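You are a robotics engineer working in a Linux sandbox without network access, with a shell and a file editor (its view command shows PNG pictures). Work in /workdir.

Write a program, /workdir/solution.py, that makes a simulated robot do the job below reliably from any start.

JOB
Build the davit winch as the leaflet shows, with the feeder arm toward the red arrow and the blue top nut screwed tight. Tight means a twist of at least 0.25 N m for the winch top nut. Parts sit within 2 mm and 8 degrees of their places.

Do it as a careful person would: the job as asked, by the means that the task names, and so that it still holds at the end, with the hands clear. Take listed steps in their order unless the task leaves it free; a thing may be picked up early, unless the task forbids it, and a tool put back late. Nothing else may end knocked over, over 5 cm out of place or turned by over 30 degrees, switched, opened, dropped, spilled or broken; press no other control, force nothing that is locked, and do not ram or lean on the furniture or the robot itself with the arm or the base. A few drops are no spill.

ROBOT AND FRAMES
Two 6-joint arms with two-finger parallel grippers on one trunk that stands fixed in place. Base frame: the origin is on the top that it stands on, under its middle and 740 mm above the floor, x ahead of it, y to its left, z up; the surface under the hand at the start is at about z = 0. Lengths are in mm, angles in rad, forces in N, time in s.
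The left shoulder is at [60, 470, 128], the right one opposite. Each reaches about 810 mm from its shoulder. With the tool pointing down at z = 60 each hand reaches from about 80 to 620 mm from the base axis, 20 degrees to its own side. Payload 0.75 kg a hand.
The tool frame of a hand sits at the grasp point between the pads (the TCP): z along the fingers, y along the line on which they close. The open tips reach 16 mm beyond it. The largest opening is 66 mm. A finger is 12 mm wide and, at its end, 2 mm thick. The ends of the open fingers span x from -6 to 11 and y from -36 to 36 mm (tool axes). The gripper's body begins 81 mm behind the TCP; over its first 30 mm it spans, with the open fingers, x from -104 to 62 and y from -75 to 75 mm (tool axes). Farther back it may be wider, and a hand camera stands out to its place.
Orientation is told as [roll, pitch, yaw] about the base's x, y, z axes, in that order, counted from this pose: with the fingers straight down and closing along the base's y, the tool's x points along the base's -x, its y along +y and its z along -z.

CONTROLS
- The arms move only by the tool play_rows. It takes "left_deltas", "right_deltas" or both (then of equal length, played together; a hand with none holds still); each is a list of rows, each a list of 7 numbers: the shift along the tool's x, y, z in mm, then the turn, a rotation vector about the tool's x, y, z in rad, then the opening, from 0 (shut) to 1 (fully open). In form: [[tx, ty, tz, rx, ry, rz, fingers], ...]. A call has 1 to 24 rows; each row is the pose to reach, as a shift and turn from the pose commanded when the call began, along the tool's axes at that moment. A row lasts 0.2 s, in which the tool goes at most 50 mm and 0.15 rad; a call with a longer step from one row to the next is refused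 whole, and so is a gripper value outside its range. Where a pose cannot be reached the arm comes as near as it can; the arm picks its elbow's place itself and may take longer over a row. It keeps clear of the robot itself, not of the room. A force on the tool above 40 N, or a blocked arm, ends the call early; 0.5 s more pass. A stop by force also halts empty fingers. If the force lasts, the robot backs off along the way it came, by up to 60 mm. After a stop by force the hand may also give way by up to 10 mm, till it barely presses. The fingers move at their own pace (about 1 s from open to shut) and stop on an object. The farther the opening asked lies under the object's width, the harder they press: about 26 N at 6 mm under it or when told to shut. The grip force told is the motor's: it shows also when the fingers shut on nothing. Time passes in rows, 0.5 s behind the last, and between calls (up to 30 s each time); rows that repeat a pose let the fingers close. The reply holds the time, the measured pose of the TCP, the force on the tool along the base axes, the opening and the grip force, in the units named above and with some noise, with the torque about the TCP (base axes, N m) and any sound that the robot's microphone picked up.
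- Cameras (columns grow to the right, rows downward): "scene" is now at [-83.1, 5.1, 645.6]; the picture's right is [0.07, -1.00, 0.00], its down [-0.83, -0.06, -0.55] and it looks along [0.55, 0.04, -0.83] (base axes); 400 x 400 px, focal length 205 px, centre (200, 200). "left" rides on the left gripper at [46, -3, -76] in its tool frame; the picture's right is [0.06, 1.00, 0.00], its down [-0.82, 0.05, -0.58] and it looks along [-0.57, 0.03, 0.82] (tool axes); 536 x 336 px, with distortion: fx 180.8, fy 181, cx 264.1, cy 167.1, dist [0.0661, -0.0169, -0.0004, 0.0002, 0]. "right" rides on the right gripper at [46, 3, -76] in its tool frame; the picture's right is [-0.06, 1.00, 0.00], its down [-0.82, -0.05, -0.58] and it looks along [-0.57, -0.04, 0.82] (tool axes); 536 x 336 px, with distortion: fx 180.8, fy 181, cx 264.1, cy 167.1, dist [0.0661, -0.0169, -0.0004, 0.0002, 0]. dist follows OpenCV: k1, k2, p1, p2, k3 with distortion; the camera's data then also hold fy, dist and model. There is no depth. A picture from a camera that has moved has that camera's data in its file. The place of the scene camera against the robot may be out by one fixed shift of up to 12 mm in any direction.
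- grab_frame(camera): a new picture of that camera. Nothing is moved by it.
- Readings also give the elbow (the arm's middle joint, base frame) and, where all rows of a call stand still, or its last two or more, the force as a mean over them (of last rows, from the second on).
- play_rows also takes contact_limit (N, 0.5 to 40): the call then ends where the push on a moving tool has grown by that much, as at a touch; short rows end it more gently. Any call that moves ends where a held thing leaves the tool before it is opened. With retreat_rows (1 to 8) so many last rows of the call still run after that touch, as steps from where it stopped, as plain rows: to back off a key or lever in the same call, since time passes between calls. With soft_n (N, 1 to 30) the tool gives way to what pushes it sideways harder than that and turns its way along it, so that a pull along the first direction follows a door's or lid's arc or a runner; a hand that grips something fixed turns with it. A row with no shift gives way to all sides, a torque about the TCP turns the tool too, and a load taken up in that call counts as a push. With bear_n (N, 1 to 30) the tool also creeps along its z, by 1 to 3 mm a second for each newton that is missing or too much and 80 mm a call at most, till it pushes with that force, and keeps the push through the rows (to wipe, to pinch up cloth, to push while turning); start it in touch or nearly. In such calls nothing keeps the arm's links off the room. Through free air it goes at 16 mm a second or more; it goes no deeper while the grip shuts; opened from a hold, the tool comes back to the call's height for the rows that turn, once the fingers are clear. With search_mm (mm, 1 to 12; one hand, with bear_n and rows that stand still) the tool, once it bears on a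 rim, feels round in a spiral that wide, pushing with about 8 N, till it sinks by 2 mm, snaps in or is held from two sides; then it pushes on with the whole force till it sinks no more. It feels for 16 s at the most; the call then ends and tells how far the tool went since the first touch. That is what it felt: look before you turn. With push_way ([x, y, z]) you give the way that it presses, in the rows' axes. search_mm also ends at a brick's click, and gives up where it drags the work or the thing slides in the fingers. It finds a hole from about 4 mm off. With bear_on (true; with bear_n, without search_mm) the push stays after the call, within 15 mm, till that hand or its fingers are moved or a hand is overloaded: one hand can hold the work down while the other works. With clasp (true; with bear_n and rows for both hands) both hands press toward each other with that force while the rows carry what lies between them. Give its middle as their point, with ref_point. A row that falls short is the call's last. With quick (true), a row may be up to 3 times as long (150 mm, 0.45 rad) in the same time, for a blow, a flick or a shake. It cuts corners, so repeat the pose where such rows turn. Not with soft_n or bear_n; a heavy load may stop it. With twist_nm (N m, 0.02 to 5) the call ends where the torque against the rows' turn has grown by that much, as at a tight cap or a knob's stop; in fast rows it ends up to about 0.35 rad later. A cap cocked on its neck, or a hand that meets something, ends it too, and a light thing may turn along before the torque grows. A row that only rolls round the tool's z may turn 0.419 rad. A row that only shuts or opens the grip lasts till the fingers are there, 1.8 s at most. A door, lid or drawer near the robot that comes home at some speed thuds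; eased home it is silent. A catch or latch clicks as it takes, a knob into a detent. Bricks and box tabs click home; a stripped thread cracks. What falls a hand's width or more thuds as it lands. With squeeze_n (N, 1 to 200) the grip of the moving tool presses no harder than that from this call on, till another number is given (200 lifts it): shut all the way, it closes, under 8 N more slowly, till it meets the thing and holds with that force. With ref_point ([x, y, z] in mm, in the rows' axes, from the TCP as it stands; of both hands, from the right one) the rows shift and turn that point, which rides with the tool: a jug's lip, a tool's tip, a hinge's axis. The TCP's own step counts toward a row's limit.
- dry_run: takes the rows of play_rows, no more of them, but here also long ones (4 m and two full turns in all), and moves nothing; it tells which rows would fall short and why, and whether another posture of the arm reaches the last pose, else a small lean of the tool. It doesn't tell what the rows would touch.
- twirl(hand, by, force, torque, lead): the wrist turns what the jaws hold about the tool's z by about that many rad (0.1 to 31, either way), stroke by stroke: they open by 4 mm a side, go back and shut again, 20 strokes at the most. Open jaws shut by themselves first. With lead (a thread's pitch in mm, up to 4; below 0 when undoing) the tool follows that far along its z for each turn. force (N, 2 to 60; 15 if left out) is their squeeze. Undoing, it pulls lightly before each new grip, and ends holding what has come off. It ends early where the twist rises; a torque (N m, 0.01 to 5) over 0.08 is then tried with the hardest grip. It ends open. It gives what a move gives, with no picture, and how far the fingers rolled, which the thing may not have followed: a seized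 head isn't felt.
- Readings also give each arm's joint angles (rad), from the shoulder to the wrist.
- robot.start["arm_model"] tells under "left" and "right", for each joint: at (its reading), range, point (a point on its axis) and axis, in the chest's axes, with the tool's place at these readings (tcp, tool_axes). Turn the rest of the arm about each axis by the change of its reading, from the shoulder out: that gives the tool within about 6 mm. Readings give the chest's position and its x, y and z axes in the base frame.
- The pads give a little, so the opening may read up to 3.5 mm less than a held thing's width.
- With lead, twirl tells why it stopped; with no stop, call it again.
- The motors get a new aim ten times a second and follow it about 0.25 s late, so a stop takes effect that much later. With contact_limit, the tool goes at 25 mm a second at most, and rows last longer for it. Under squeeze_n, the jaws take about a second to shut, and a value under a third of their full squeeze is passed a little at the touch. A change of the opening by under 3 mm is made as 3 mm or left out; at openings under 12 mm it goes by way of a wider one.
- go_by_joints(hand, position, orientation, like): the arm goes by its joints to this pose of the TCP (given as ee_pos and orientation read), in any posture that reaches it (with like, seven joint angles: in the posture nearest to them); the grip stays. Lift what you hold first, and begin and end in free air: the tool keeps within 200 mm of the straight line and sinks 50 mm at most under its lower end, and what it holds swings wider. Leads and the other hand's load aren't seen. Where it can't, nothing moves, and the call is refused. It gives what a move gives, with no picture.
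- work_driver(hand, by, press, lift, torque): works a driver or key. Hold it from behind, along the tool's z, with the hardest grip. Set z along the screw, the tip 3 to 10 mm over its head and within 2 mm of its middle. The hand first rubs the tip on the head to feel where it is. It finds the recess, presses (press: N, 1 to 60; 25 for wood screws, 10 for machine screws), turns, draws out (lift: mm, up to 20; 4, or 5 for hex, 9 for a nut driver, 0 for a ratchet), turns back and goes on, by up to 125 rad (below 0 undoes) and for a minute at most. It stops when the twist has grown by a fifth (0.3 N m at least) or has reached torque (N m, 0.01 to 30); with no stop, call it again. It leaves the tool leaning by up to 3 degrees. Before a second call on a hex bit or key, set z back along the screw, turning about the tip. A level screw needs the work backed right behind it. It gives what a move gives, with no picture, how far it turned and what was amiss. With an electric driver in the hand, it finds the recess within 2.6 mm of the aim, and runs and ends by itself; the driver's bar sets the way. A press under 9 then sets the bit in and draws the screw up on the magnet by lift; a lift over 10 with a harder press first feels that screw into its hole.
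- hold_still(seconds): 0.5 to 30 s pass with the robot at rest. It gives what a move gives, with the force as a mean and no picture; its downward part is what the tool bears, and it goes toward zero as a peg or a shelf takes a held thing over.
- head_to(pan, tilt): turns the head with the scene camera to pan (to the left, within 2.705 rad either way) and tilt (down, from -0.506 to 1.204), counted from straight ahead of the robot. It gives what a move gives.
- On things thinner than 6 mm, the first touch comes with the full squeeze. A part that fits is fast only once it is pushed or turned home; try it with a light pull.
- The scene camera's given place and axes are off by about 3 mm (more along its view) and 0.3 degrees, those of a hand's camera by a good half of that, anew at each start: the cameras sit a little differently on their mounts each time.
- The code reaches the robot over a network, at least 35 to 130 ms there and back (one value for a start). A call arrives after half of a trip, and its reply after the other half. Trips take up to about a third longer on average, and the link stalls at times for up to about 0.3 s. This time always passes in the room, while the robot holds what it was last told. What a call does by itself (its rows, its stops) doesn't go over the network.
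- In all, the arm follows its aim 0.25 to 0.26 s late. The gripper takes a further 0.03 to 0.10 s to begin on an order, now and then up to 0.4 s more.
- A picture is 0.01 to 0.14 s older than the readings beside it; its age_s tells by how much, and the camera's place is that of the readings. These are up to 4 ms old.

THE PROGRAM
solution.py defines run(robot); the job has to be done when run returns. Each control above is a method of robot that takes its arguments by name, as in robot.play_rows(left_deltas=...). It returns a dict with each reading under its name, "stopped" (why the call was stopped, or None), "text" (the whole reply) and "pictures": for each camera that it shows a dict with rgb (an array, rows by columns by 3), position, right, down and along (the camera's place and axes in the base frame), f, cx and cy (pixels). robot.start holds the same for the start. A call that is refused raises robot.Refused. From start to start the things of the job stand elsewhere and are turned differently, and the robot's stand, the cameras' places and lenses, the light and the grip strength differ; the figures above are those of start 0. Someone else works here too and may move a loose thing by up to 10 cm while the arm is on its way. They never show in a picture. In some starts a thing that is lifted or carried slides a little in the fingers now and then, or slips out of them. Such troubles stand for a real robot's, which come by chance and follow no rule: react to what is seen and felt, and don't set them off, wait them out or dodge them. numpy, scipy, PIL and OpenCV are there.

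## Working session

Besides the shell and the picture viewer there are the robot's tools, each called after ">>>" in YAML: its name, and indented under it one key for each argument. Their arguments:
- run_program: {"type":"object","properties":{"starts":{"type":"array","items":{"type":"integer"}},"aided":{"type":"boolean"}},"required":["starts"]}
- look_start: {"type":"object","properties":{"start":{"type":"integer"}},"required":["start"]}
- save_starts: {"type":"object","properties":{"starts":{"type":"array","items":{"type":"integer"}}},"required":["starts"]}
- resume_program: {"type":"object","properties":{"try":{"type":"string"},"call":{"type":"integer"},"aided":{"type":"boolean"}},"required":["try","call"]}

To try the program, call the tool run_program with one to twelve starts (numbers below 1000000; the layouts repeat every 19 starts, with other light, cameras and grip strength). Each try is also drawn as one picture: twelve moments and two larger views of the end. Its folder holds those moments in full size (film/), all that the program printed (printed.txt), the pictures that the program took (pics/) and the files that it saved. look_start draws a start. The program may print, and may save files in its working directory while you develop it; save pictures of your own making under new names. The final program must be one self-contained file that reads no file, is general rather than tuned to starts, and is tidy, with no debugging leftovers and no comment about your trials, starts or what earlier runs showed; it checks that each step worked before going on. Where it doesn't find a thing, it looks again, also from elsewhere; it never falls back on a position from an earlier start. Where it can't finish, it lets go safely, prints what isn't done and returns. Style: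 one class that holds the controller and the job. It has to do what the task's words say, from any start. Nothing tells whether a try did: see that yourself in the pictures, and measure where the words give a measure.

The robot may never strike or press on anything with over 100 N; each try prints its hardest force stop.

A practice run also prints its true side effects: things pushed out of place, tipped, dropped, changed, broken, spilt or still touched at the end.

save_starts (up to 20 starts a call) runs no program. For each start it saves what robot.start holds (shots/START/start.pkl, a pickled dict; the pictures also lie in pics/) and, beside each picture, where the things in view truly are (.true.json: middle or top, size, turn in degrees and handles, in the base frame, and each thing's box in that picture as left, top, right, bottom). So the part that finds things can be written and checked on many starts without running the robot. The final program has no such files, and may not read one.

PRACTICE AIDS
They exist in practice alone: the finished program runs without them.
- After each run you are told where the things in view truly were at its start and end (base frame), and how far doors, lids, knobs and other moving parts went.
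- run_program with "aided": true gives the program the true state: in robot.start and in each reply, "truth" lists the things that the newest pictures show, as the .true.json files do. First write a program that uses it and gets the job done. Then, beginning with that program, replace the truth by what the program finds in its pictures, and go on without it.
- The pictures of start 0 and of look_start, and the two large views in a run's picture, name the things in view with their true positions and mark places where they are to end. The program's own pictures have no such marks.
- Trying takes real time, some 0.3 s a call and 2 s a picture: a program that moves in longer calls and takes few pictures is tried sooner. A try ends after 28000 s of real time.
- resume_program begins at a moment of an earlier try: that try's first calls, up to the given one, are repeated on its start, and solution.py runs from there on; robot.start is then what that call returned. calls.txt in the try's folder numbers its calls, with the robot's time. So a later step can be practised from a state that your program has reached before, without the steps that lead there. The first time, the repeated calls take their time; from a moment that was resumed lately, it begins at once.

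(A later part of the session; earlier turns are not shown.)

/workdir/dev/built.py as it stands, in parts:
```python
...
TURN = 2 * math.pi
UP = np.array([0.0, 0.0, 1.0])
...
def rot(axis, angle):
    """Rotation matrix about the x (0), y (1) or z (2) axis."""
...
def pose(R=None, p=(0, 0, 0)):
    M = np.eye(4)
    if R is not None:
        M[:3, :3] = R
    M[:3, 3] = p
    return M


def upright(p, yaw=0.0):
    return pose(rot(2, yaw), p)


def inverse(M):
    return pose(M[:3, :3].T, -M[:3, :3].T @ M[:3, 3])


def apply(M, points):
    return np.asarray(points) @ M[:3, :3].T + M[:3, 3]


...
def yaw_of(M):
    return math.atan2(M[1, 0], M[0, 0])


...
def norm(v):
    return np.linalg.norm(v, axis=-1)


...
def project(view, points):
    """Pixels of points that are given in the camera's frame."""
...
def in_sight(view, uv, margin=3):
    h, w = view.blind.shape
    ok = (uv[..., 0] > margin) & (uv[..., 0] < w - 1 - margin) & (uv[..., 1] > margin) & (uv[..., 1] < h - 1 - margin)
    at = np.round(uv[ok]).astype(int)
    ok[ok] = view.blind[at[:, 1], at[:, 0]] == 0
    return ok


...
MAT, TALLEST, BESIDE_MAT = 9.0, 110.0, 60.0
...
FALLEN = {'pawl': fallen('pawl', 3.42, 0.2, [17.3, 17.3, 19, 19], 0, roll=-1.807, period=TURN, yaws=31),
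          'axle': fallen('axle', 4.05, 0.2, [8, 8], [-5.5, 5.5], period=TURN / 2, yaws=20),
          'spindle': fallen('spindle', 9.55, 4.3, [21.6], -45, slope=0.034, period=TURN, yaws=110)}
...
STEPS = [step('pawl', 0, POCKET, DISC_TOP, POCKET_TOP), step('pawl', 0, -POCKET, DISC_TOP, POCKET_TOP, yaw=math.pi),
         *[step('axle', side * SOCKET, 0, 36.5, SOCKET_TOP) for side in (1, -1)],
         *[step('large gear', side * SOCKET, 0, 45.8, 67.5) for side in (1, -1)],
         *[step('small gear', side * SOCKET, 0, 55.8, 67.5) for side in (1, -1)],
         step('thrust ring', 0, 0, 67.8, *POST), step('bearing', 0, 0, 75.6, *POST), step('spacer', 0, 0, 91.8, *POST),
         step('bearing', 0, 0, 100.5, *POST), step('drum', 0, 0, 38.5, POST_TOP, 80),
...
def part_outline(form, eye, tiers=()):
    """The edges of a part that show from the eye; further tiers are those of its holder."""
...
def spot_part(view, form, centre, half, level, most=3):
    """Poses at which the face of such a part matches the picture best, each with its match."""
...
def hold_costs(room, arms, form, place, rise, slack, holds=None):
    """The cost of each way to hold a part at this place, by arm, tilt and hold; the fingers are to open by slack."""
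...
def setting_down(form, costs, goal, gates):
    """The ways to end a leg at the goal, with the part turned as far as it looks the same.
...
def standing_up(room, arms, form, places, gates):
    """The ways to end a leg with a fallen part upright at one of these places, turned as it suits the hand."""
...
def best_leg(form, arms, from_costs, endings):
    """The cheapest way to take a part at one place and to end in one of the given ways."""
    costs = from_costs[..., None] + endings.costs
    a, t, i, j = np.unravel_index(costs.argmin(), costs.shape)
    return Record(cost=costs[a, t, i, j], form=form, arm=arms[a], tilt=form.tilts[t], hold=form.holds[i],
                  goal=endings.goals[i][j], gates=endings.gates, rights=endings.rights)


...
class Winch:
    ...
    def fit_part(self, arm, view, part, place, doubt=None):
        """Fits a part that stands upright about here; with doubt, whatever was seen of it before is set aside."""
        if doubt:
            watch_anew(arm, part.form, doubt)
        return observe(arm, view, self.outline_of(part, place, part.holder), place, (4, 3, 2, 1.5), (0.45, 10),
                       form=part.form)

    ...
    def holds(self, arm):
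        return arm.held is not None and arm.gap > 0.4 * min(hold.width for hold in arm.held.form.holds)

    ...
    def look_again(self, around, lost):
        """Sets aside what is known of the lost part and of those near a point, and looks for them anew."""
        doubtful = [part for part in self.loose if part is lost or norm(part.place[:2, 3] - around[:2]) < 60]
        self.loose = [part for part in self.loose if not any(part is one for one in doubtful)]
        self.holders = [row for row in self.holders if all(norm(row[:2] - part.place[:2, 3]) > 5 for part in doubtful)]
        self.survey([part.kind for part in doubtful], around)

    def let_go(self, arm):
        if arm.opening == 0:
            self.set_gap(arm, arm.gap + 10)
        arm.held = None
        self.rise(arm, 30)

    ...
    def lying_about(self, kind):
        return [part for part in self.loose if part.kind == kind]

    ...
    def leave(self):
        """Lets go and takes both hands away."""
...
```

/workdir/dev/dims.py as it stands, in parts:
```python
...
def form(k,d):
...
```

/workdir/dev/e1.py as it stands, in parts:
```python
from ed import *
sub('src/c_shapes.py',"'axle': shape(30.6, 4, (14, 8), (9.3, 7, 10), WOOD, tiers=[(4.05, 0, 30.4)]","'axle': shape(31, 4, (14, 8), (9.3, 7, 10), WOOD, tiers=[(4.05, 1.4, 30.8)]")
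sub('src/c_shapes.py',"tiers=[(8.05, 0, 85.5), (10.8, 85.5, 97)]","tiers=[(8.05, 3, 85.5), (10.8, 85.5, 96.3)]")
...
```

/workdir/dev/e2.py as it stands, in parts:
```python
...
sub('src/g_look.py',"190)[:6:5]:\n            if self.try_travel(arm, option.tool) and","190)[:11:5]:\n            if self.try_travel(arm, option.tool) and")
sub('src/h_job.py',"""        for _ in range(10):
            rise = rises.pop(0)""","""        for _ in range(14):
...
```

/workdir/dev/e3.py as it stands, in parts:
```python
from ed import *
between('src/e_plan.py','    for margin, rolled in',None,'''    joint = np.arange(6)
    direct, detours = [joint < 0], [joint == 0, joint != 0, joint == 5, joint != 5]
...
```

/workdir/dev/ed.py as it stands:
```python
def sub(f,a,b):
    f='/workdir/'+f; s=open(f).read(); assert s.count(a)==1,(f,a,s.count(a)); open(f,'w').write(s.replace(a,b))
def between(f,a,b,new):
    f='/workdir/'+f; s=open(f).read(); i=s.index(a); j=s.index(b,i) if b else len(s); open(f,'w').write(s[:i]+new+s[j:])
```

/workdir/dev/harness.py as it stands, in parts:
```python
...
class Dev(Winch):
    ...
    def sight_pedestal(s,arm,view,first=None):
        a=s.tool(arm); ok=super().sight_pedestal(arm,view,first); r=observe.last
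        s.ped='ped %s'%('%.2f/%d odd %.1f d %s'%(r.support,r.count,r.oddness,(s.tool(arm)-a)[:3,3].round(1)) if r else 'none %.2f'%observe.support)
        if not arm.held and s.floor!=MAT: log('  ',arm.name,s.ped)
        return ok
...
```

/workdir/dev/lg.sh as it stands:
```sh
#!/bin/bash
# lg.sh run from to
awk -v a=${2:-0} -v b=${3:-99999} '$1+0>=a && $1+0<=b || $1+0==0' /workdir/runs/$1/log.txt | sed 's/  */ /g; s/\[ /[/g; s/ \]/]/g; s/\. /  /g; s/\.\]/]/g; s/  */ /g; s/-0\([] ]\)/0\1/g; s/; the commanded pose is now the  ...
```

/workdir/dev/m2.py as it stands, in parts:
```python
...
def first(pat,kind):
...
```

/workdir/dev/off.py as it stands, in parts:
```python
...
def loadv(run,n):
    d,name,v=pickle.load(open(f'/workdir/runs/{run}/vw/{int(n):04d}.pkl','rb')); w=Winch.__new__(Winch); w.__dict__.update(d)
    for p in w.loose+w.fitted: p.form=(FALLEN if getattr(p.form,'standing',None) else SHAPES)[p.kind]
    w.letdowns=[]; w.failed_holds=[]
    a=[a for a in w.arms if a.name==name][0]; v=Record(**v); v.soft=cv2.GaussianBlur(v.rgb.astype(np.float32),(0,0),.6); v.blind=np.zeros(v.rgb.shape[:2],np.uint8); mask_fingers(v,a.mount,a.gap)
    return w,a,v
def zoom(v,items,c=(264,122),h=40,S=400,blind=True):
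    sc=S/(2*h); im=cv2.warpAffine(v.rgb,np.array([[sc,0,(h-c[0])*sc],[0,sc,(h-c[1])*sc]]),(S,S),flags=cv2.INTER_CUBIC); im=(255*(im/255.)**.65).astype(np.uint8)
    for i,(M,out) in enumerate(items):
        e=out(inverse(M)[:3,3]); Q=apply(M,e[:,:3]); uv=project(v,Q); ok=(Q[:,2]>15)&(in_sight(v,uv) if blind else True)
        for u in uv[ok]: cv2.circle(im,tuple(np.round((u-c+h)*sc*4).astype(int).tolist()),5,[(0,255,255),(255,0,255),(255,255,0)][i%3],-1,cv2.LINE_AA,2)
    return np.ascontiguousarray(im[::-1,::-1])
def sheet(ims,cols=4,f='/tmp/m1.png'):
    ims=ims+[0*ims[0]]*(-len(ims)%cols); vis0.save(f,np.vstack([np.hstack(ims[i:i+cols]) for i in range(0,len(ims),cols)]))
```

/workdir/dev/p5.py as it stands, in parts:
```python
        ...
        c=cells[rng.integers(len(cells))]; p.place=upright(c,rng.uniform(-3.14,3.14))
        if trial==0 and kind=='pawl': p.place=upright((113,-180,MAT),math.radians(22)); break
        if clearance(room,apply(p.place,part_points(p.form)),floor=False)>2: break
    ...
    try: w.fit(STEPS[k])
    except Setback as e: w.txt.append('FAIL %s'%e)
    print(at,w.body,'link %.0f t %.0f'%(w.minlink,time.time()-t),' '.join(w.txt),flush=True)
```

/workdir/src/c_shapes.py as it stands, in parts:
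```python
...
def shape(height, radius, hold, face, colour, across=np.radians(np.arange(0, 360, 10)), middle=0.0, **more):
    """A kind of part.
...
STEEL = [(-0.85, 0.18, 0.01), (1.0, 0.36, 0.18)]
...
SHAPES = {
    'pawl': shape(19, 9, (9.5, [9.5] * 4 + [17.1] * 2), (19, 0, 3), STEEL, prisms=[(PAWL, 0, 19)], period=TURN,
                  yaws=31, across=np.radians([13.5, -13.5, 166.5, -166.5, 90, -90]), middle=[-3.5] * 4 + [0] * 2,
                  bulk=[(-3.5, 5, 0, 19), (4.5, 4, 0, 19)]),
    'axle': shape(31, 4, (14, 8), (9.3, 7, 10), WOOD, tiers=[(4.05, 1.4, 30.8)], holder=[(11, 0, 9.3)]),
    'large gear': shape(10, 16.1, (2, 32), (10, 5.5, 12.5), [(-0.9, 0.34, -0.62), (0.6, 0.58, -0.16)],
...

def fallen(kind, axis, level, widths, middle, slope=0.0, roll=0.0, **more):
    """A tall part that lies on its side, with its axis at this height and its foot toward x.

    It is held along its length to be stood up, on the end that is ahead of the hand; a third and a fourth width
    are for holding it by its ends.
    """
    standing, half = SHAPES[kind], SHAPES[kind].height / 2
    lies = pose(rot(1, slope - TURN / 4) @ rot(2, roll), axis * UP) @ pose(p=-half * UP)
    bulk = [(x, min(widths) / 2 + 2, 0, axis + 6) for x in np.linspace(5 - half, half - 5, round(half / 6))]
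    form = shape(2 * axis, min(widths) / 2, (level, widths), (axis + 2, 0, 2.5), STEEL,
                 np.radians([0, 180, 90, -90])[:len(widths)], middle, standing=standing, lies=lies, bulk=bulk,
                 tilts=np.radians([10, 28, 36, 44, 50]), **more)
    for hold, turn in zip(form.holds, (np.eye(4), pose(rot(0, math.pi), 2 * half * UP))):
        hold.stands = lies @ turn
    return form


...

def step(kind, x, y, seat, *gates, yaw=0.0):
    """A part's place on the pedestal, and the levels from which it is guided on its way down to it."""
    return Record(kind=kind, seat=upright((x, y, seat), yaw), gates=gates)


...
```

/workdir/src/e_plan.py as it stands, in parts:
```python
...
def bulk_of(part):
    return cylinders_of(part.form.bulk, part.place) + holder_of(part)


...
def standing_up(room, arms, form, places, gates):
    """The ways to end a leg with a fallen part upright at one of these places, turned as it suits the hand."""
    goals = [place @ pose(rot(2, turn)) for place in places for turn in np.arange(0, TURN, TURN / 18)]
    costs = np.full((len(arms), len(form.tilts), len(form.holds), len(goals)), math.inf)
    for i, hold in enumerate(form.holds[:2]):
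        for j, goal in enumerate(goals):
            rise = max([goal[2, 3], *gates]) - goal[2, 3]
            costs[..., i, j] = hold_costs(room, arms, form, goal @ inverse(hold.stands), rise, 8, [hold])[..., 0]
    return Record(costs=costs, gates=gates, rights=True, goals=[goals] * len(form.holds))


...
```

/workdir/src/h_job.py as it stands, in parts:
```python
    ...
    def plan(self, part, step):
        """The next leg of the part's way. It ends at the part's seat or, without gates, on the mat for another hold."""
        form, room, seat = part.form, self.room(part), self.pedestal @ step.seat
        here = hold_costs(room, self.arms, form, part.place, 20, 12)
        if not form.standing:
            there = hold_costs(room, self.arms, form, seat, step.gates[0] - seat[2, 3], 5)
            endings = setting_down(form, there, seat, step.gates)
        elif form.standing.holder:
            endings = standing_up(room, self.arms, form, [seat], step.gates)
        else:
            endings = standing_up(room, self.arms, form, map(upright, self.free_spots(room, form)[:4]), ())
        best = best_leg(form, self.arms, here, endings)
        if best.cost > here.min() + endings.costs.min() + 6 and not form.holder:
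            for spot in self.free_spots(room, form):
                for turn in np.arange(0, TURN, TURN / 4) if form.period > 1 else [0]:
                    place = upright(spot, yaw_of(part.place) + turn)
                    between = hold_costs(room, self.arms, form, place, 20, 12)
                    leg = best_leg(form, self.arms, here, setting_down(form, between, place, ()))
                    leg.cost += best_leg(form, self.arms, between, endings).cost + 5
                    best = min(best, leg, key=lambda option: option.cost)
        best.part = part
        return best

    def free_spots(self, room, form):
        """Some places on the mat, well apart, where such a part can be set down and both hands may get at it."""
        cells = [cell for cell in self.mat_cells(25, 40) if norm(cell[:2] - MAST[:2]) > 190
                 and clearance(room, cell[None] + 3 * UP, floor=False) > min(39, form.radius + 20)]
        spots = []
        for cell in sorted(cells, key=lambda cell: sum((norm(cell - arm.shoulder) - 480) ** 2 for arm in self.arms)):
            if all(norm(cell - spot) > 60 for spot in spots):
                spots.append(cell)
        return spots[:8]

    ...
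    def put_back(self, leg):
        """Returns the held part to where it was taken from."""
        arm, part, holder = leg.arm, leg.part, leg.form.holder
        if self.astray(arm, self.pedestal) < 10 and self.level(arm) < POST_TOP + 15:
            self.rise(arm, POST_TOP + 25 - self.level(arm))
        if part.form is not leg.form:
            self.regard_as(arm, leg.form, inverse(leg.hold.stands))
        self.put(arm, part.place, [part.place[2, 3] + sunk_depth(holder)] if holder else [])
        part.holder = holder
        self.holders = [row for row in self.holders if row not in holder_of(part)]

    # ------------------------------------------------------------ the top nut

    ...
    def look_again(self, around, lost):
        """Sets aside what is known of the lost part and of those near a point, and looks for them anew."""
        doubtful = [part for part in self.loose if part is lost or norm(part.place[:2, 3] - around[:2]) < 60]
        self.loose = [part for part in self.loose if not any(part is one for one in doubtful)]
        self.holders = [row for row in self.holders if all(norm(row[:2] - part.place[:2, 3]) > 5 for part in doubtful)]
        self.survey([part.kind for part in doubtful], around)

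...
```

>>> resume_program:
  try: "021_start38"
  call: 34

```text
start 38: the program ran to its end; ended at 362 s after 168 calls; force stops 0; side effects: none; picture: runs/026_start38/film.png
truly, at the start (base frame, mm): gear axle middle [339.0, -120.0, 25.0], turned 45.0 degrees; large winch gear middle [297.0, -163.0, 14.0], turned 45.0 degrees; small winch gear middle [251.0, -209.0, 14.0], turned 45.0 degrees; gear axle middle [297.0, -78.0, 25.0], turned 45.0 degrees; large winch gear middle [255.0, -120.0, 14.0], turned 45.0 degrees; thrust ring middle [233.0, -28.0, 13.0], turned 45.0 degrees; roller bearing middle [177.0, -85.0, 17.0], turned 45.0 degrees; bearing spacer middle [124.0, -138.0, 14.0], turned 45.0 degrees; roller bearing middle [124.0, -32.0, 17.0], turned 45.0 degrees; winch drum middle [453.0, 240.0, 49.0], turned 45.0 degrees; black tailing jaw middle [544.0, 106.0, 16.0], turned 45.0 degrees; grey tailing jaw middle [619.0, 180.0, 16.0], turned 45.0 degrees; line feeder arm middle [590.0, 300.0, 30.0], turned 45.0 degrees; winch spindle middle [182.0, 30.0, 58.0], turned 45.0 degrees; winch top nut middle [679.0, 240.0, 16.0], turned 45.0 degrees; winch leaflet middle [197.0, 266.0, 133.0], turned 43.0 degrees
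truly, at the end (base frame, mm): gear axle middle [407.0, -38.0, 13.0], turned 129.0 degrees; large winch gear middle [297.0, -163.0, 14.0], turned 45.0 degrees; small winch gear middle [251.0, -209.0, 14.0], turned 45.0 degrees; winch pawl middle [209.0, -251.0, 19.0], turned 45.0 degrees; gear axle middle [297.0, -78.0, 25.0], turned 45.0 degrees; large winch gear middle [255.0, -120.0, 14.0], turned 45.0 degrees; small winch gear middle [209.0, -166.0, 14.0], turned 45.0 degrees; winch pawl middle [115.0, -176.0, 13.0], turned -68.0 degrees; thrust ring middle [233.0, -28.0, 13.0], turned 45.0 degrees; roller bearing middle [177.0, -85.0, 17.0], turned 45.0 degrees; bearing spacer middle [124.0, -138.0, 14.0], turned 45.0 degrees; roller bearing middle [124.0, -32.0, 17.0], turned 45.0 degrees; winch drum middle [453.0, 240.0, 49.0], turned 45.0 degrees; black tailing jaw middle [545.0, 106.0, 16.0], turned 45.0 degrees; grey tailing jaw middle [619.0, 180.0, 16.0], turned 45.0 degrees; line feeder arm middle [590.0, 300.0, 30.0], turned 45.0 degrees
axle: test drop
axle: the part is not where it was
axle: the part is not where it was
spindle: a move was cut short (None)
202 361.6 END wall 921
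```

```bash
cd /workdir; W=170 dev/lg.sh 026_start38 | grep -v "nudge\|travel\| ped 0.../[0-9]* odd ... d [^|]*$\|ped none ....$" | head -130
```

```text
 35 83 straight z 81.8 miss [-0.8 -0.8 0.2] [0 0.2 -0.2] F [-0.1, 0.2, -6.2]
 39 89 found pawl [208.5 -254.2] 46.1 1.69
 39 89 found FALLEN pawl [113 -179.6] -164.5 1.50
 39 89 found small gear [208 -168.6] 12.6 1.41
 39 89 SNAP 02
 39 89 PLAN axle left cost 3.6 link 23 tilt 44.0 yaw -70.0 -134.5 from [337 -123] to [378 98 36] 1.5s
 43 105 straight z 64.9 miss [-0.7 -0.1 -0.6] [0.1 0.2 -0.1] F [0.1, 0.3, 3.9]
 49 110 gap 0 -> 6.4 32.5
 50 112 straight z 79.9 miss [-0.1 0.3 -2.3] [0.1 0.1 -0.1] F [0.3, -0.8, -7.7]
 53 116 gap 31.4 -> 31.4 0.0
 54 118 gap 0 -> 0.0 23.1
 54 118 SETBACK axle test drop
 54 118 SNAP r0054
 55 119 gap 10.0 -> 10.0 0.1
 56 121 straight z 108.6 miss [0 0.6 -2.1] [0.4 0 -0.2] F [1.4, -1.4, -7.3]
 60 125 found axle [337.1 -123.1] -0.0 1.44
 60 125 RECOVERED False
 60 125 PLAN axle left cost 3.5 link 23 tilt 44.0 yaw -70.0 -134.5 from [337 -123] to [378 98 36] 1.5s
 63 133 straight z 64.9 miss [-0.5 -0.7 0.2] [-0.1 -0.1 -0.3] F [0.0, -1.7, 4.2]
 68 137 SETBACK axle the part is not where it was
 68 137 SNAP r0068
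 69 139 straight z 70.2 miss [0.2 0.4 0] [0.2 0 0.1] F [3.0, -7.3, -5.9]
 73 143 found axle [337.1 -122.7] 0.0 1.17
 73 143 RECOVERED False
 73 143 PLAN axle left cost 3.5 link 20 tilt 44.0 yaw -50.0 -134.5 from [337 -123] to [378 98 36] 1.5s
 76 150 straight z 64.9 miss [-0.6 -0.8 1.1] [-0.2 0 -0.3] F [1.3, -3.2, 3.6]
 81 154 SETBACK axle the part is not where it was
 81 154 SNAP r0081
 82 156 straight z 68.4 miss [-0.6 0.8 -1.5] [-0.1 0 -0.1] F [0.1, -1.0, -8.6]
 86 160 found FALLEN axle [404 -38.7] 39.0 1.19
 86 160 RECOVERED False
 107 216 found FALLEN axle [403.7 -39.2] 39.8 1.18
 113 227 found FALLEN axle [228.6 161.4] 42.9 1.22
 132 281 found FALLEN axle [371.7 303.3] 43.0 1.22
 132 281 GAVE UP no hold is found
 132 281 SNAP 16
 132 281 PLAN spindle left cost 3.5 link 65 tilt 20.0 yaw -70.0 -54.5 from [177 27] to [353 72 76] 1.3s
 135 290 straight z 131.4 miss [-0.7 -0.3 0] [0 0.1 -0.2] F [1.1, -0.4, 4.5]
 141 296 gap 0 -> 20.6 33.2
 142 298 straight z 232.1 miss [0.1 0.1 -2.9] [0.3 -0.1 0.1] F [0.6, 0.0, -9.1]
 143 298 PRESS 45.0
 144 302  {} |  11 (left hand): the arm was blocked (upper arm on something outside) | the left upper arm leant on something, up to 45 N
 145 302 regain left [-1.3 0.8 1.1] 
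 145 302 SETBACK spindle a move was cut short (None)
 145 302 SNAP r0145
 149 307 lower 53.5 -> 54.7 [0.1 0.8] [-0.2 -0.2 0.1] F [4 -13 0]
 151 308 lower 49.0 -> 50.5 [-0.7 -0.4] [-0.7 -0.2 0.1] F [2 -14 0]
 153 310 lower 45.5 -> 46.8 [0.8 0.5] [-0.8 -0.6 0.1] F [4 -11 0]
 155 312 lower 38.5 -> 35.8 [-1.2 1.4] [0.2 -0.1 0.1] F [0 1 1]
 157 313 lower 23.8 -> 21.8 [-0.3 0.4] [0.2 -0.1 0] F [1 -2 4]
 159 315 lower 15.0 -> 14.3 [-0.1 -0.2] [0.1 -0.2 -0.1] F [1 -2 4]
 161 317 lower 7.0 -> 8.7 [0.8 -1.7] [-0.3 -0.3 0.1] F [2 0 11]
 163 319 gap 28.1 -> 28.6 0.1
 164 320 straight z 138.8 miss [0.2 -0.5 1] [-0.1 0 0.1] F [-0.1, -2.1, -7.4]
 164 320 RECOVERED False
 164 320 PLAN spindle left cost 3.5 link 65 tilt 20.0 yaw -70.0 -54.5 from [178 27] to [353 72 76] 2.2s
 167 326 straight z 131.4 miss [-0.9 -1.2 0.4] [-0.1 0 -0.3] F [0.5, -2.6, 4.7]
 173 331 gap 0 -> 20.6 33.9
 174 334 straight z 230.7 miss [0.5 0.1 -2] [0.3 -0.1 0.2] F [0.7, -0.6, -8.1]
 179 338 lower 171.0 -> 169.1 [-0.6 0.3] [0.9 0.5 0.3] F [1 -2 2]
 181 340 lower 166.5 -> 167.8 [-0.4 0.5] [1 0.4 -0.1] F [0 1 1]
 183 342 lower 163.0 -> 164.6 [-0.3 0.3] [1.1 0.5 -0.2] F [1 -1 3]
 185 343 lower 156.0 -> 153.7 [-0.2 0.2] [0.5 0.2 -0.1] F [11 -15 5]
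 187 345 lower 141.7 -> 139.6 [-0.2 0.5] [0.5 0.2 0] F [10 -13 4]
 189 347 lower 117.7 -> 116.2 [-0.1 1.1] [0.4 0.2 0] F [10 -14 3]
 191 349 lower 93.7 -> 96.6 [0.1 1.2] [0.2 0.1 0.1] F [10 -13 2]
 193 350 lower 81.5 -> 83.5 [-0.1 0.2] [-0.3 0.2 0.2] F [10 -13 1]
 195 352 lower 73.5 -> 76.6 [0.2 -0.6] [-0.9 0 0.2] F [9 -12 2]
 197 354 lower 70.5 -> 76.7 [0.8 -1.5] [-1.5 -0.4 0.1] F [8 -10 6]
 199 356 gap 28.1 -> 28.6 0.1
 200 358 straight z 205.3 miss [0.2 -0.5 1.7] [0 0 -0.3] F [-0.1, -0.9, -6.3]
 202 362 END wall 921
```

```bash
cd /workdir/dev; cat > z19.py <<'E'
from off import *
import os
ns=sorted(int(f[:4]) for f in os.listdir('/workdir/runs/026_start38/vw'))
ims=[]
f=FALLEN['axle']
for n in ns:
    if not 56<n<133: continue
    w,a,v=loadv('026_start38',n)
    w.sight_pedestal(a,v)
    place=upright((403.8,-39,9),math.radians(39.5))
    P=apply(inverse(v.camera),place[:3,3][None])
    if P[0,2]>20 and norm(P[0])<330 and in_sight(v,project(v,P),12)[0]:
        hits=spot_part(v,f,place[:2,3],10,9,1)
        part=Record(kind='axle',form=f,place=place,holder=[])
        fit=w.fit_part(a,v,part,hits[0].place,2.5) if hits else None
        print(n,round(norm(P[0])),hits and (hits[0].place[:2,3],round(hits[0].match,2)),fit and (fit.support,fit.count,fit.place[:2,3]))
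        c=project(v,P)[0]
        ims.append(zoom(v,[],c=c,h=22,S=300)); ims.append(zoom(v,[(inverse(v.camera)@(fit.place if fit else place),lambda eye:part_outline(f,eye))],c=c,h=22,S=300))
sheet(ims[:16],4)
w,a,v=loadv('026_start38',86)
p=Record(kind='axle',form=f,place=upright((403.8,-39,9),math.radians(39.5)),holder=[]); w.floor=MAT
room=w.room(p); here=hold_costs(room,w.arms,f,p.place,20,12); print(here)
e=standing_up(room,w.arms,f,[w.pedestal@STEPS[2].seat],STEPS[2].gates); print(e.costs.min(-1))
e=standing_up(room,w.arms,f,[w.pedestal@STEPS[3].seat],STEPS[2].gates); print(e.costs.min(-1))
E
python3 z19.py
```

```text
57 155 (array([405.4, -38.2]), np.float64(0.62)) (0.6545454545454545, 36, array([404.88, -38.62]))
60 225 (array([404.6, -39. ]), np.float64(0.69)) (0.5833333333333334, 28, array([404.35, -38.94]))
73 225 (array([404.6, -39. ]), np.float64(0.59)) (0.5833333333333334, 28, array([404.18, -38.67]))
77 153 (array([403., -39.]), np.float64(0.54)) (0.66, 33, array([403.48, -38.86]))
79 142 (array([405.4, -38.2]), np.float64(0.51)) (0.7555555555555555, 34, array([405.52, -37.59]))
81 138 (array([401.4, -38.2]), np.float64(0.53)) (0.4888888888888889, 22, array([401.73, -37.92]))
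83 152 (array([403., -39.]), np.float64(0.6)) (0.6964285714285714, 39, array([403.31, -38.83]))
86 226 (array([403.8, -39. ]), np.float64(0.66)) (0.5208333333333334, 25, array([403.95, -38.65]))
87 226 (array([404.6, -39. ]), np.float64(0.66)) (0.5416666666666666, 26, array([404.12, -38.44]))
90 224 (array([404.6, -39. ]), np.float64(0.7)) (0.4583333333333333, 22, array([404.55, -38.78]))
92 287 (array([403.8, -39.8]), np.float64(0.54)) (0.7678571428571429, 43, array([404.45, -38.66]))
107 232 (array([403.8, -39.8]), np.float64(0.63)) (0.8, 44, array([403.69, -39.26]))
109 232 (array([403.8, -39.8]), np.float64(0.58)) (0.8181818181818182, 45, array([403.99, -39.13]))
111 233 (array([403.8, -39.8]), np.float64(0.59)) (0.8181818181818182, 45, array([403.73, -39.34]))
113 317 (array([403. , -40.6]), np.float64(0.53)) (0.875, 49, array([403.71, -38.56]))
115 317 (array([403.8, -40.6]), np.float64(0.48)) (0.75, 42, array([403.36, -39.88]))
119 298 (array([404.6, -38.2]), np.float64(0.58)) (0.8909090909090909, 49, array([404.53, -38.11]))
126 318 (array([403.8, -40.6]), np.float64(0.45)) (0.6136363636363636, 27, array([403.31, -39.94]))
[[[ inf  inf]
  [ inf  inf]
  [ inf  inf]
  [ inf  inf]
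  [ inf  inf]]

 [[0.    inf]
  [0.33  inf]
  [1.39  inf]
  [ inf  inf]
  [ inf  inf]]]
[[[ inf  inf]
  [ inf  inf]
  [ inf  inf]
  [4.05 4.05]
  [3.19 3.19]]

 [[ inf  inf]
  [ inf  inf]
  [ inf  inf]
  [ inf  inf]
  [ inf  inf]]]
[[[ inf  inf]
  [ inf  inf]
  [4.2  4.2 ]
  [3.13 3.13]
  [2.58 2.58]]

 [[ inf  inf]
  [ inf  inf]
  [4.01 4.01]
  [3.22 3.22]
  [2.65 2.65]]]
```

View /tmp/m1.png

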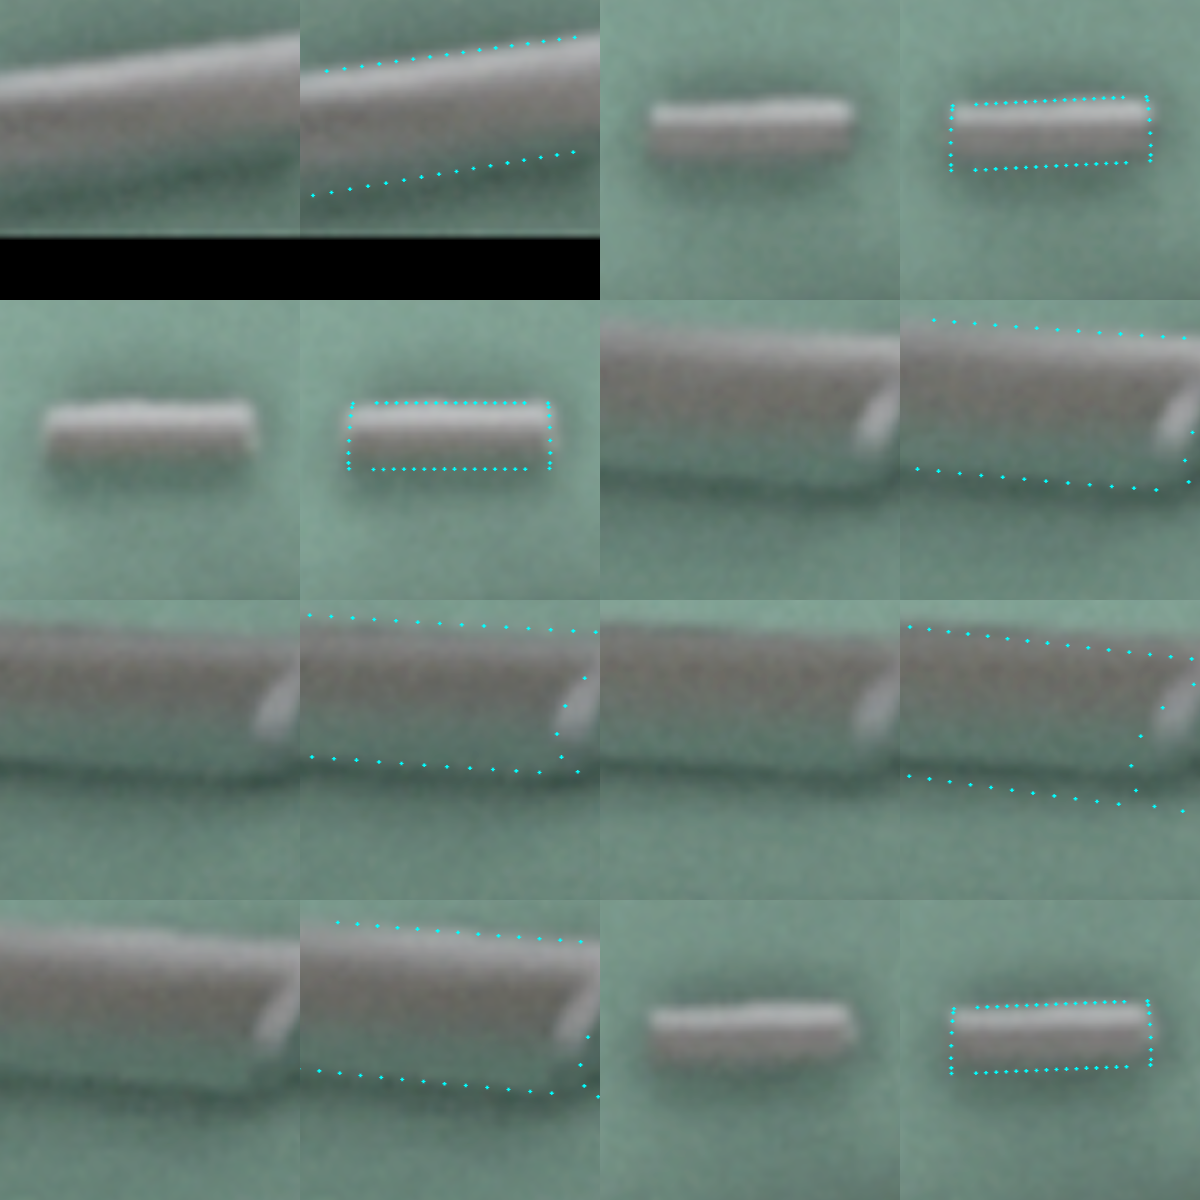

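```bash
cd /workdir/dev; python3 - <<'E'
from ed import *
between('src/h_job.py',"        if best.cost > here.min() + endings.costs.min() + 6","        best.part = part","""        if best.cost > here.min() + endings.costs.min() + 6 and not form.holder:
            turns = np.arange(0, TURN, TURN / (8 if form.standing else 4 if form.period > 1 else 1))
            for count, spot in enumerate(self.free_spots(room, form)):
                if count >= 8 and best.cost < math.inf:
                    break
                for turn in turns:
                    place = upright(spot, yaw_of(part.place) + turn)
                    between = hold_costs(room, self.arms, form, place, 20, 12)
                    leg = best_leg(form, self.arms, here, setting_down(form, between, place, ()))
                    leg.cost += best_leg(form, self.arms, between, endings).cost + 5
                    best = min(best, leg, key=lambda option: option.cost)
""")
sub('src/h_job.py','''        """Some places on the mat, well apart, where such a part can be set down and both hands may get at it."""''','''        """Places on the mat, well apart, where such a part can be set down; those that suit both hands come first."""''')
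sub('src/h_job.py',"return spots[:8]","return spots")
sub('src/h_job.py',"""        self.holders = [row for row in self.holders if all(norm(row[:2] - part.place[:2, 3]) > 5 for part in doubtful)]
""","""        self.holders = [row for row in self.holders
                        if norm(row[:2] - around[:2]) > 25 or norm(row[:2] - lost.place[:2, 3]) > 5]
""")
sub('dev/p5.py',"""    except Setback as e: w.txt.append('FAIL %s'%e)""","""    except Setback as e: w.txt.append('FAIL %s here %s'%(e,hold_costs(w.room(p),w.arms,p.form,p.place,20,12).min((1,2))))""")
sub('dev/p5.py',"        if trial==0 and kind=='pawl'","        if trial==0 and kind=='axle': p.place=upright((407,-38,MAT),math.radians(39)); break\n        if trial==0 and kind=='pawl'")
E
python3 build.py draw=0; (timeout 560 python3 p5.py axle 2 24 > /tmp/a.txt &  timeout 560 python3 p5.py spindle 2 24 > /tmp/s.txt; wait); cat /tmp/a.txt /tmp/s.txt | sed 's/np.float64//g; s/array//g; s/\(\.[0-9]\)[0-9]*/\1/g'
```

```text
(([407., -38.]), (39.0), 23) ((25.4), 'axle') link 21 t 7 RELAY axle:r10/10.3 UP axle:l50/5.3
(([470., -39.]), (57.0), 40) ((25.4), 'axle') link 14 t 7 RELAY axle:r10/11.8 UP axle:l50/6.6(14)
(([507., 141.]), (-28.0), 3) ((17.2), 'axle') link -14 t 7 RELAY axle:l10/30.8 UP axle:l44/6.1(20)
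(([144., -87.]), (-113.0), 7) ((25.4), 'axle') link 9 t 6 RELAY axle:r10/13.8 UP axle:l50/8.0(9)
(([248.,  18.]), (99.0), 12) ((25.4), 'axle') link 16 t 6 RELAY axle:r10/12.1 UP axle:l50/6.2(16)
(([   8., -116.]), (-10.0), 40) ((17.2), 'axle') link 49 t 7 RELAY axle:r28/16.1 UP axle:l44/8.3
(([ 124., -224.]), (-107.0), 40) ((14.4), 'axle') link 18 t 8 RELAY axle:r10/13.0 UP axle:l50/7.8(18)
(([  97., -182.]), (-34.0), 34) ((25.4), 'axle') link 14 t 9 RELAY axle:r10/11.8 UP axle:l50/6.5(14)
(([633., 376.]), (130.0), 40) ((17.2), 'axle') link 37 t 1 UP axle:l44/8.3
(([596., 249.]), (119.0), 11) ((9.0), 'axle') link 1 t 11 RELAY axle:l10/24.8(1) UP axle:l44/10.2
(([526., 255.]), (-58.0), 5) (99, '') link 93 t 2 FAIL no hold is found here [inf inf]
(([ 182., -256.]), (-166.0), 40) ((17.2), 'axle') link 16 t 5 RELAY axle:r10/12.1 UP axle:l44/6.9(16)
(([616., 114.]), (143.0), 17) ((17.2), 'axle') link 22 t 1 UP axle:l44/7.0
(([153.,  36.]), (96.0), 10) (99, '') link 92 t 2 FAIL no hold is found here [inf inf]
(([257., 147.]), (-115.0), 30) ((7.6), 'axle') link 21 t 4 RELAY axle:l36/12.4 UP axle:l44/5.7
(([ 65., -98.]), (-144.0), 40) ((17.2), 'axle') link 25 t 1 UP axle:l44/8.9
(([159.,  -4.]), (43.0), 6) ((17.2), 'axle') link 22 t 6 RELAY axle:r10/12.2 UP axle:l44/6.1
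(([  54., -101.]), (27.0), 40) ((17.2), 'axle') link -4 t 5 UP axle:l44/18.4(-4)
(([459., 155.]), (68.0), 12) ((17.2), 'axle') link 7 t 5 RELAY axle:l28/17.2(7) UP axle:l44/7.3
(([ 223., -229.]), (-73.0), 14) ((17.2), 'axle') link 17 t 7 RELAY axle:r10/12.6 UP axle:l44/6.8(17)
(([ 373., -130.]), (-73.0), 5) ((17.2), 'axle') link 19 t 7 RELAY axle:r10/11.4 UP axle:l44/6.2(19)
(([ 385., -129.]), (-140.0), 34) ((25.4), 'axle') link 21 t 6 RELAY axle:r10/10.3 UP axle:l50/5.2
(([671., 289.]), (-65.0), 4) (99, '') link 93 t 2 FAIL no hold is found here [inf inf]
(([ 116., -224.]), (-48.0), 40) ((17.2), 'axle') link 22 t 5 RELAY axle:r10/11.8 UP axle:l44/6.6
(([635., 266.]), (-147.0), 14) (99, '') link 99 t 1 FAIL no hold is found here [inf inf]
(([451., 276.]), (-112.0), 40) ((39.8), 'spindle') link 12 t 5 RELAY spind:l28/14.8 UP spind:l50/8.1
(([440., -12.]), (22.0), 9) (99, '') link 94 t 1 FAIL no hold is found here [inf inf]
(([197., -47.]), (61.0), 27) (40.0, 'spindle') link 99 t 4 RELAY spind:r10/13.6 UP spind:r50/8.3
(([124.,   6.]), (66.0), 10) ((28.2), 'spindle') link 65 t 5 RELAY spind:r44/24.8 UP spind:r50/8.4
(([525., 233.]), (141.0), 40) (99, '') link 94 t 1 FAIL no hold is found here [inf inf]
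(([ 203., -127.]), (153.0), 40) (40.0, 'spindle') link 99 t 2 UP spind:r50/8.5
(([505., 276.]), (-142.0), 10) (99, '') link 93 t 1 FAIL no hold is found here [inf inf]
(([712., 228.]), (65.0), 11) (99, '') link 95 t 1 FAIL no hold is found here [inf inf]
(([ 226., -127.]), (6.0), 36) (40.0, 'spindle') link 11 t 2 UP spind:r50/8.7
(([492., 125.]), (-22.0), 5) (99, '') link 93 t 1 FAIL no hold is found here [inf inf]
(([ 238., -268.]), (-1.0), 17) (40.0, 'spindle') link 95 t 4 RELAY spind:r10/13.7 UP spind:r50/8.4
(([151., -22.]), (8.0), 13) (99, '') link 99 t 1 FAIL no hold is found here [inf inf]
(([ 273., -158.]), (121.0), 30) (40.0, 'spindle') link 91 t 4 RELAY spind:r10/13.8 UP spind:r50/8.4
(([116.,  -8.]), (33.0), 6) (99, '') link 96 t 1 FAIL no hold is found here [inf inf]
(([ 175., -225.]), (-118.0), 40) (99, '') link 99 t 1 FAIL no hold is found here [inf inf]
(([511.,  22.]), (120.0), 6) (99, '') link 92 t 1 FAIL no hold is found here [inf inf]
(([  82., -174.]), (1.0), 37) (40.0, 'spindle') link 78 t 4 RELAY spind:r10/14.4 UP spind:r50/8.4
(([  87., -184.]), (27.0), 7) (99, '') link 99 t 1 FAIL no hold is found here [inf inf]
(([   8., -102.]), (68.0), 11) (99, '') link 93 t 1 FAIL no hold is found here [inf inf]
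(([493., 294.]), (154.0), 19) (99, '') link 94 t 1 FAIL no hold is found here [inf inf]
(([ 176., -261.]), (-73.0), 40) (40.0, 'spindle') link 37 t 1 UP spind:r50/8.3
(([  59., -131.]), (-48.0), 40) (99, '') link 93 t 1 FAIL no hold is found here [inf inf]
(([ 153., -232.]), (-127.0), 35) (99, '') link 93 t 1 FAIL no hold is found here [inf inf]
```

```bash
cd /workdir/dev; python3 - <<'E'
from ed import *
between('src/c_shapes.py',"def fallen(","def step(",'''def fallen(kind, axis, level, widths, middle, ends=2, slope=0.0, roll=0.0, **more):
    """A tall part that lies on its side, with its axis at this height and its foot toward x.

    The widths are for the hand behind its head, behind its foot, and on either side. Held in one of the first ways
    (as many as it has ends to stand on), it can be stood up on the end that is ahead of the hand.
    """
    standing, half = SHAPES[kind], SHAPES[kind].height / 2
    lies = pose(rot(1, slope - TURN / 4) @ rot(2, roll), axis * UP) @ pose(p=-half * UP)
    bulk = [(x, min(widths) / 2 + 2, 0, axis + 6) for x in np.linspace(5 - half, half - 5, round(half / 6))]
    form = shape(2 * axis, min(widths) / 2, (level, widths), (axis + 2, 0, 2.5), STEEL,
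                 np.radians([0, 180, 90, -90])[:len(widths)], middle, standing=standing, lies=lies, bulk=bulk,
                 ends=ends, tilts=np.radians([10, 28, 36, 44, 50]), **more)
    for hold, turn in zip(form.holds, (np.eye(4), pose(rot(0, math.pi), 2 * half * UP))):
        hold.stands = lies @ turn
    return form


FALLEN = {'pawl': fallen('pawl', 3.42, 0.2, [17.3, 17.3, 19, 19], 0, roll=-1.807, period=TURN, yaws=31),
          'axle': fallen('axle', 4.05, 0.2, [8, 8], [-5.5, 5.5], period=TURN / 2, yaws=20),
          'spindle': fallen('spindle', 9.55, 4.3, [21.6, 16.1], [-45, -3], ends=1, slope=0.034, period=TURN, yaws=110)}


''')
sub('src/e_plan.py',"form.holds[:2]","form.holds[:form.ends]")
E
cat > c2.py <<'E'
arm=w.arms[1]; part=min(w.lying_about('pawl'),key=lambda p:norm(p.place[:2,3]-(166,-212)))
w.let_go(arm); w.look_again(part.place[:3,3]*(1,1,0),part)
p=w.lying_about('axle')[0]; w.loose=[q for q in w.loose if q is not p]; w.holders+=bulk_of(p)
w.drop=('axle',390,-50,50,0.2)
w.fit(STEPS[2]); w.leave()
E
python3 build.py "draw=0,resume='021_start38/st/r0034.pkl',code='c2.py',calls=200"; timeout 300 python3 p5.py spindle 2 24 | sed 's/np.float64//g; s/array//g; s/\(\.[0-9]\)[0-9]*/\1/g' | cut -c1-150
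```

```text
(([635., 266.]), (-147.0), 17) ((22.8), 'spindle') link -3 t 8 RELAY spind:l36/27.4(-3) UP spind:r50/8.8
(([451., 276.]), (-112.0), 40) (40.0, 'spindle') link 42 t 8 RELAY spind:l10/14.3 UP spind:r50/9.1
(([440., -12.]), (22.0), 12) (99, '') link 94 t 2 FAIL no hold is found here [inf inf]
(([197., -47.]), (61.0), 30) (40.0, 'spindle') link 99 t 7 RELAY spind:r10/13.6 UP spind:r50/8.3
(([124.,   6.]), (66.0), 13) ((27.4), 'spindle') link 66 t 8 RELAY spind:r44/24.7 UP spind:r50/8.4
(([525., 233.]), (141.0), 40) (40.0, 'spindle') link 35 t 9 RELAY spind:l10/14.4 UP spind:r50/8.6
(([ 203., -127.]), (153.0), 40) (40.0, 'spindle') link 99 t 2 UP spind:r50/8.5
(([505., 276.]), (-142.0), 13) (40.0, 'spindle') link 41 t 8 RELAY spind:l10/13.9 UP spind:r50/8.8
(([712., 228.]), (65.0), 14) (99, '') link 95 t 1 FAIL no hold is found here [inf inf]
(([ 226., -127.]), (6.0), 39) (40.0, 'spindle') link 11 t 2 UP spind:r50/8.7
(([492., 125.]), (-22.0), 8) (99, '') link 93 t 1 FAIL no hold is found here [inf inf]
(([ 238., -268.]), (-1.0), 20) (40.0, 'spindle') link 95 t 7 RELAY spind:r10/13.7 UP spind:r50/8.4
(([151., -22.]), (8.0), 16) (40.0, 'spindle') link 23 t 8 RELAY spind:l28/16.3 UP spind:r50/8.5
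(([ 202., -312.]), (-16.0), 3) (40.0, 'spindle') link 91 t 7 RELAY spind:r10/13.8 UP spind:r50/8.4
(([690., 332.]), (170.0), 16) ((18.6), 'spindle') link 9 t 8 RELAY spind:l36/18.4(9) UP spind:r50/8.7
(([ 172., -217.]), (-118.0), 40) (40.0, 'spindle') link 36 t 6 RELAY spind:r10/13.1 UP spind:l50/8.0
(([511.,  22.]), (120.0), 9) ((18.5), 'spindle') link 2 t 8 RELAY spind:l36/22.3(2) UP spind:r50/8.9
(([  82., -174.]), (1.0), 40) (40.0, 'spindle') link 85 t 7 RELAY spind:r10/13.7 UP spind:r50/8.4
(([  87., -184.]), (27.0), 10) (40.0, 'spindle') link 35 t 6 RELAY spind:r10/13.3 UP spind:l50/8.1
(([   8., -102.]), (68.0), 14) (99, '') link 93 t 1 FAIL no hold is found here [inf inf]
(([493., 294.]), (154.0), 22) (40.0, 'spindle') link 44 t 5 RELAY spind:l10/14.2 UP spind:r50/9.2
(([ 176., -261.]), (-73.0), 40) (40.0, 'spindle') link 37 t 1 UP spind:r50/8.3
(([  59., -131.]), (-48.0), 40) ((39.6), 'spindle') link 29 t 5 RELAY spind:r28/14.6 UP spind:r50/8.4
(([ 153., -232.]), (-127.0), 38) (40.0, 'spindle') link 93 t 5 RELAY spind:r10/13.5 UP spind:r50/8.3
```

>>> resume_program:
  try: "021_start38"
  call: 34

```text
start 38: the program ran to its end; ended at 380 s after 167 calls; force stops 0; side effects: none; picture: runs/027_start38/film.png
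truly, at the start (base frame, mm): gear axle middle [339.0, -120.0, 25.0], turned 45.0 degrees; large winch gear middle [297.0, -163.0, 14.0], turned 45.0 degrees; small winch gear middle [251.0, -209.0, 14.0], turned 45.0 degrees; gear axle middle [297.0, -78.0, 25.0], turned 45.0 degrees; large winch gear middle [255.0, -120.0, 14.0], turned 45.0 degrees; thrust ring middle [233.0, -28.0, 13.0], turned 45.0 degrees; roller bearing middle [177.0, -85.0, 17.0], turned 45.0 degrees; bearing spacer middle [124.0, -138.0, 14.0], turned 45.0 degrees; roller bearing middle [124.0, -32.0, 17.0], turned 45.0 degrees; winch drum middle [453.0, 240.0, 49.0], turned 45.0 degrees; black tailing jaw middle [544.0, 106.0, 16.0], turned 45.0 degrees; grey tailing jaw middle [619.0, 180.0, 16.0], turned 45.0 degrees; line feeder arm middle [590.0, 300.0, 30.0], turned 45.0 degrees; winch spindle middle [182.0, 30.0, 58.0], turned 45.0 degrees; winch top nut middle [679.0, 240.0, 16.0], turned 45.0 degrees; winch leaflet middle [197.0, 266.0, 133.0], turned 43.0 degrees
truly, at the end (base frame, mm): large winch gear middle [297.0, -163.0, 14.0], turned 45.0 degrees; large winch gear middle [255.0, -120.0, 14.0], turned 45.0 degrees; thrust ring middle [233.0, -28.0, 13.0], turned 45.0 degrees; roller bearing middle [177.0, -85.0, 17.0], turned 45.0 degrees; bearing spacer middle [124.0, -138.0, 14.0], turned 45.0 degrees; roller bearing middle [124.0, -32.0, 17.0], turned 45.0 degrees; winch drum middle [453.0, 240.0, 49.0], turned 45.0 degrees; black tailing jaw middle [544.0, 106.0, 16.0], turned 45.0 degrees; grey tailing jaw middle [619.0, 180.0, 16.0], turned 45.0 degrees; line feeder arm middle [590.0, 300.0, 30.0], turned 45.0 degrees; winch spindle middle [182.0, 30.0,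 58.0], turned 45.0 degrees; winch top nut middle [679.0, 240.0, 16.0], turned 45.0 degrees; winch leaflet middle [197.0, 266.0, 133.0], turned 43.0 degrees; winch pedestal middle [357.0, 74.0, 85.0], turned 45.0 degrees; winch kit board middle [375.0, 56.0, 22.0], turned 45.0 degrees
truly, parts that move: blue mailer front wall turns from 90 (shut) to 0 (open) degrees: 0 at the start, 0 to 0 on the way, 0 at the end
axle: test drop
axle: the fingers do not get to it
axle: the fingers do not get to it
201 379.6 FAIL RuntimeError('call budget')
201 379.6 END wall 1247
```

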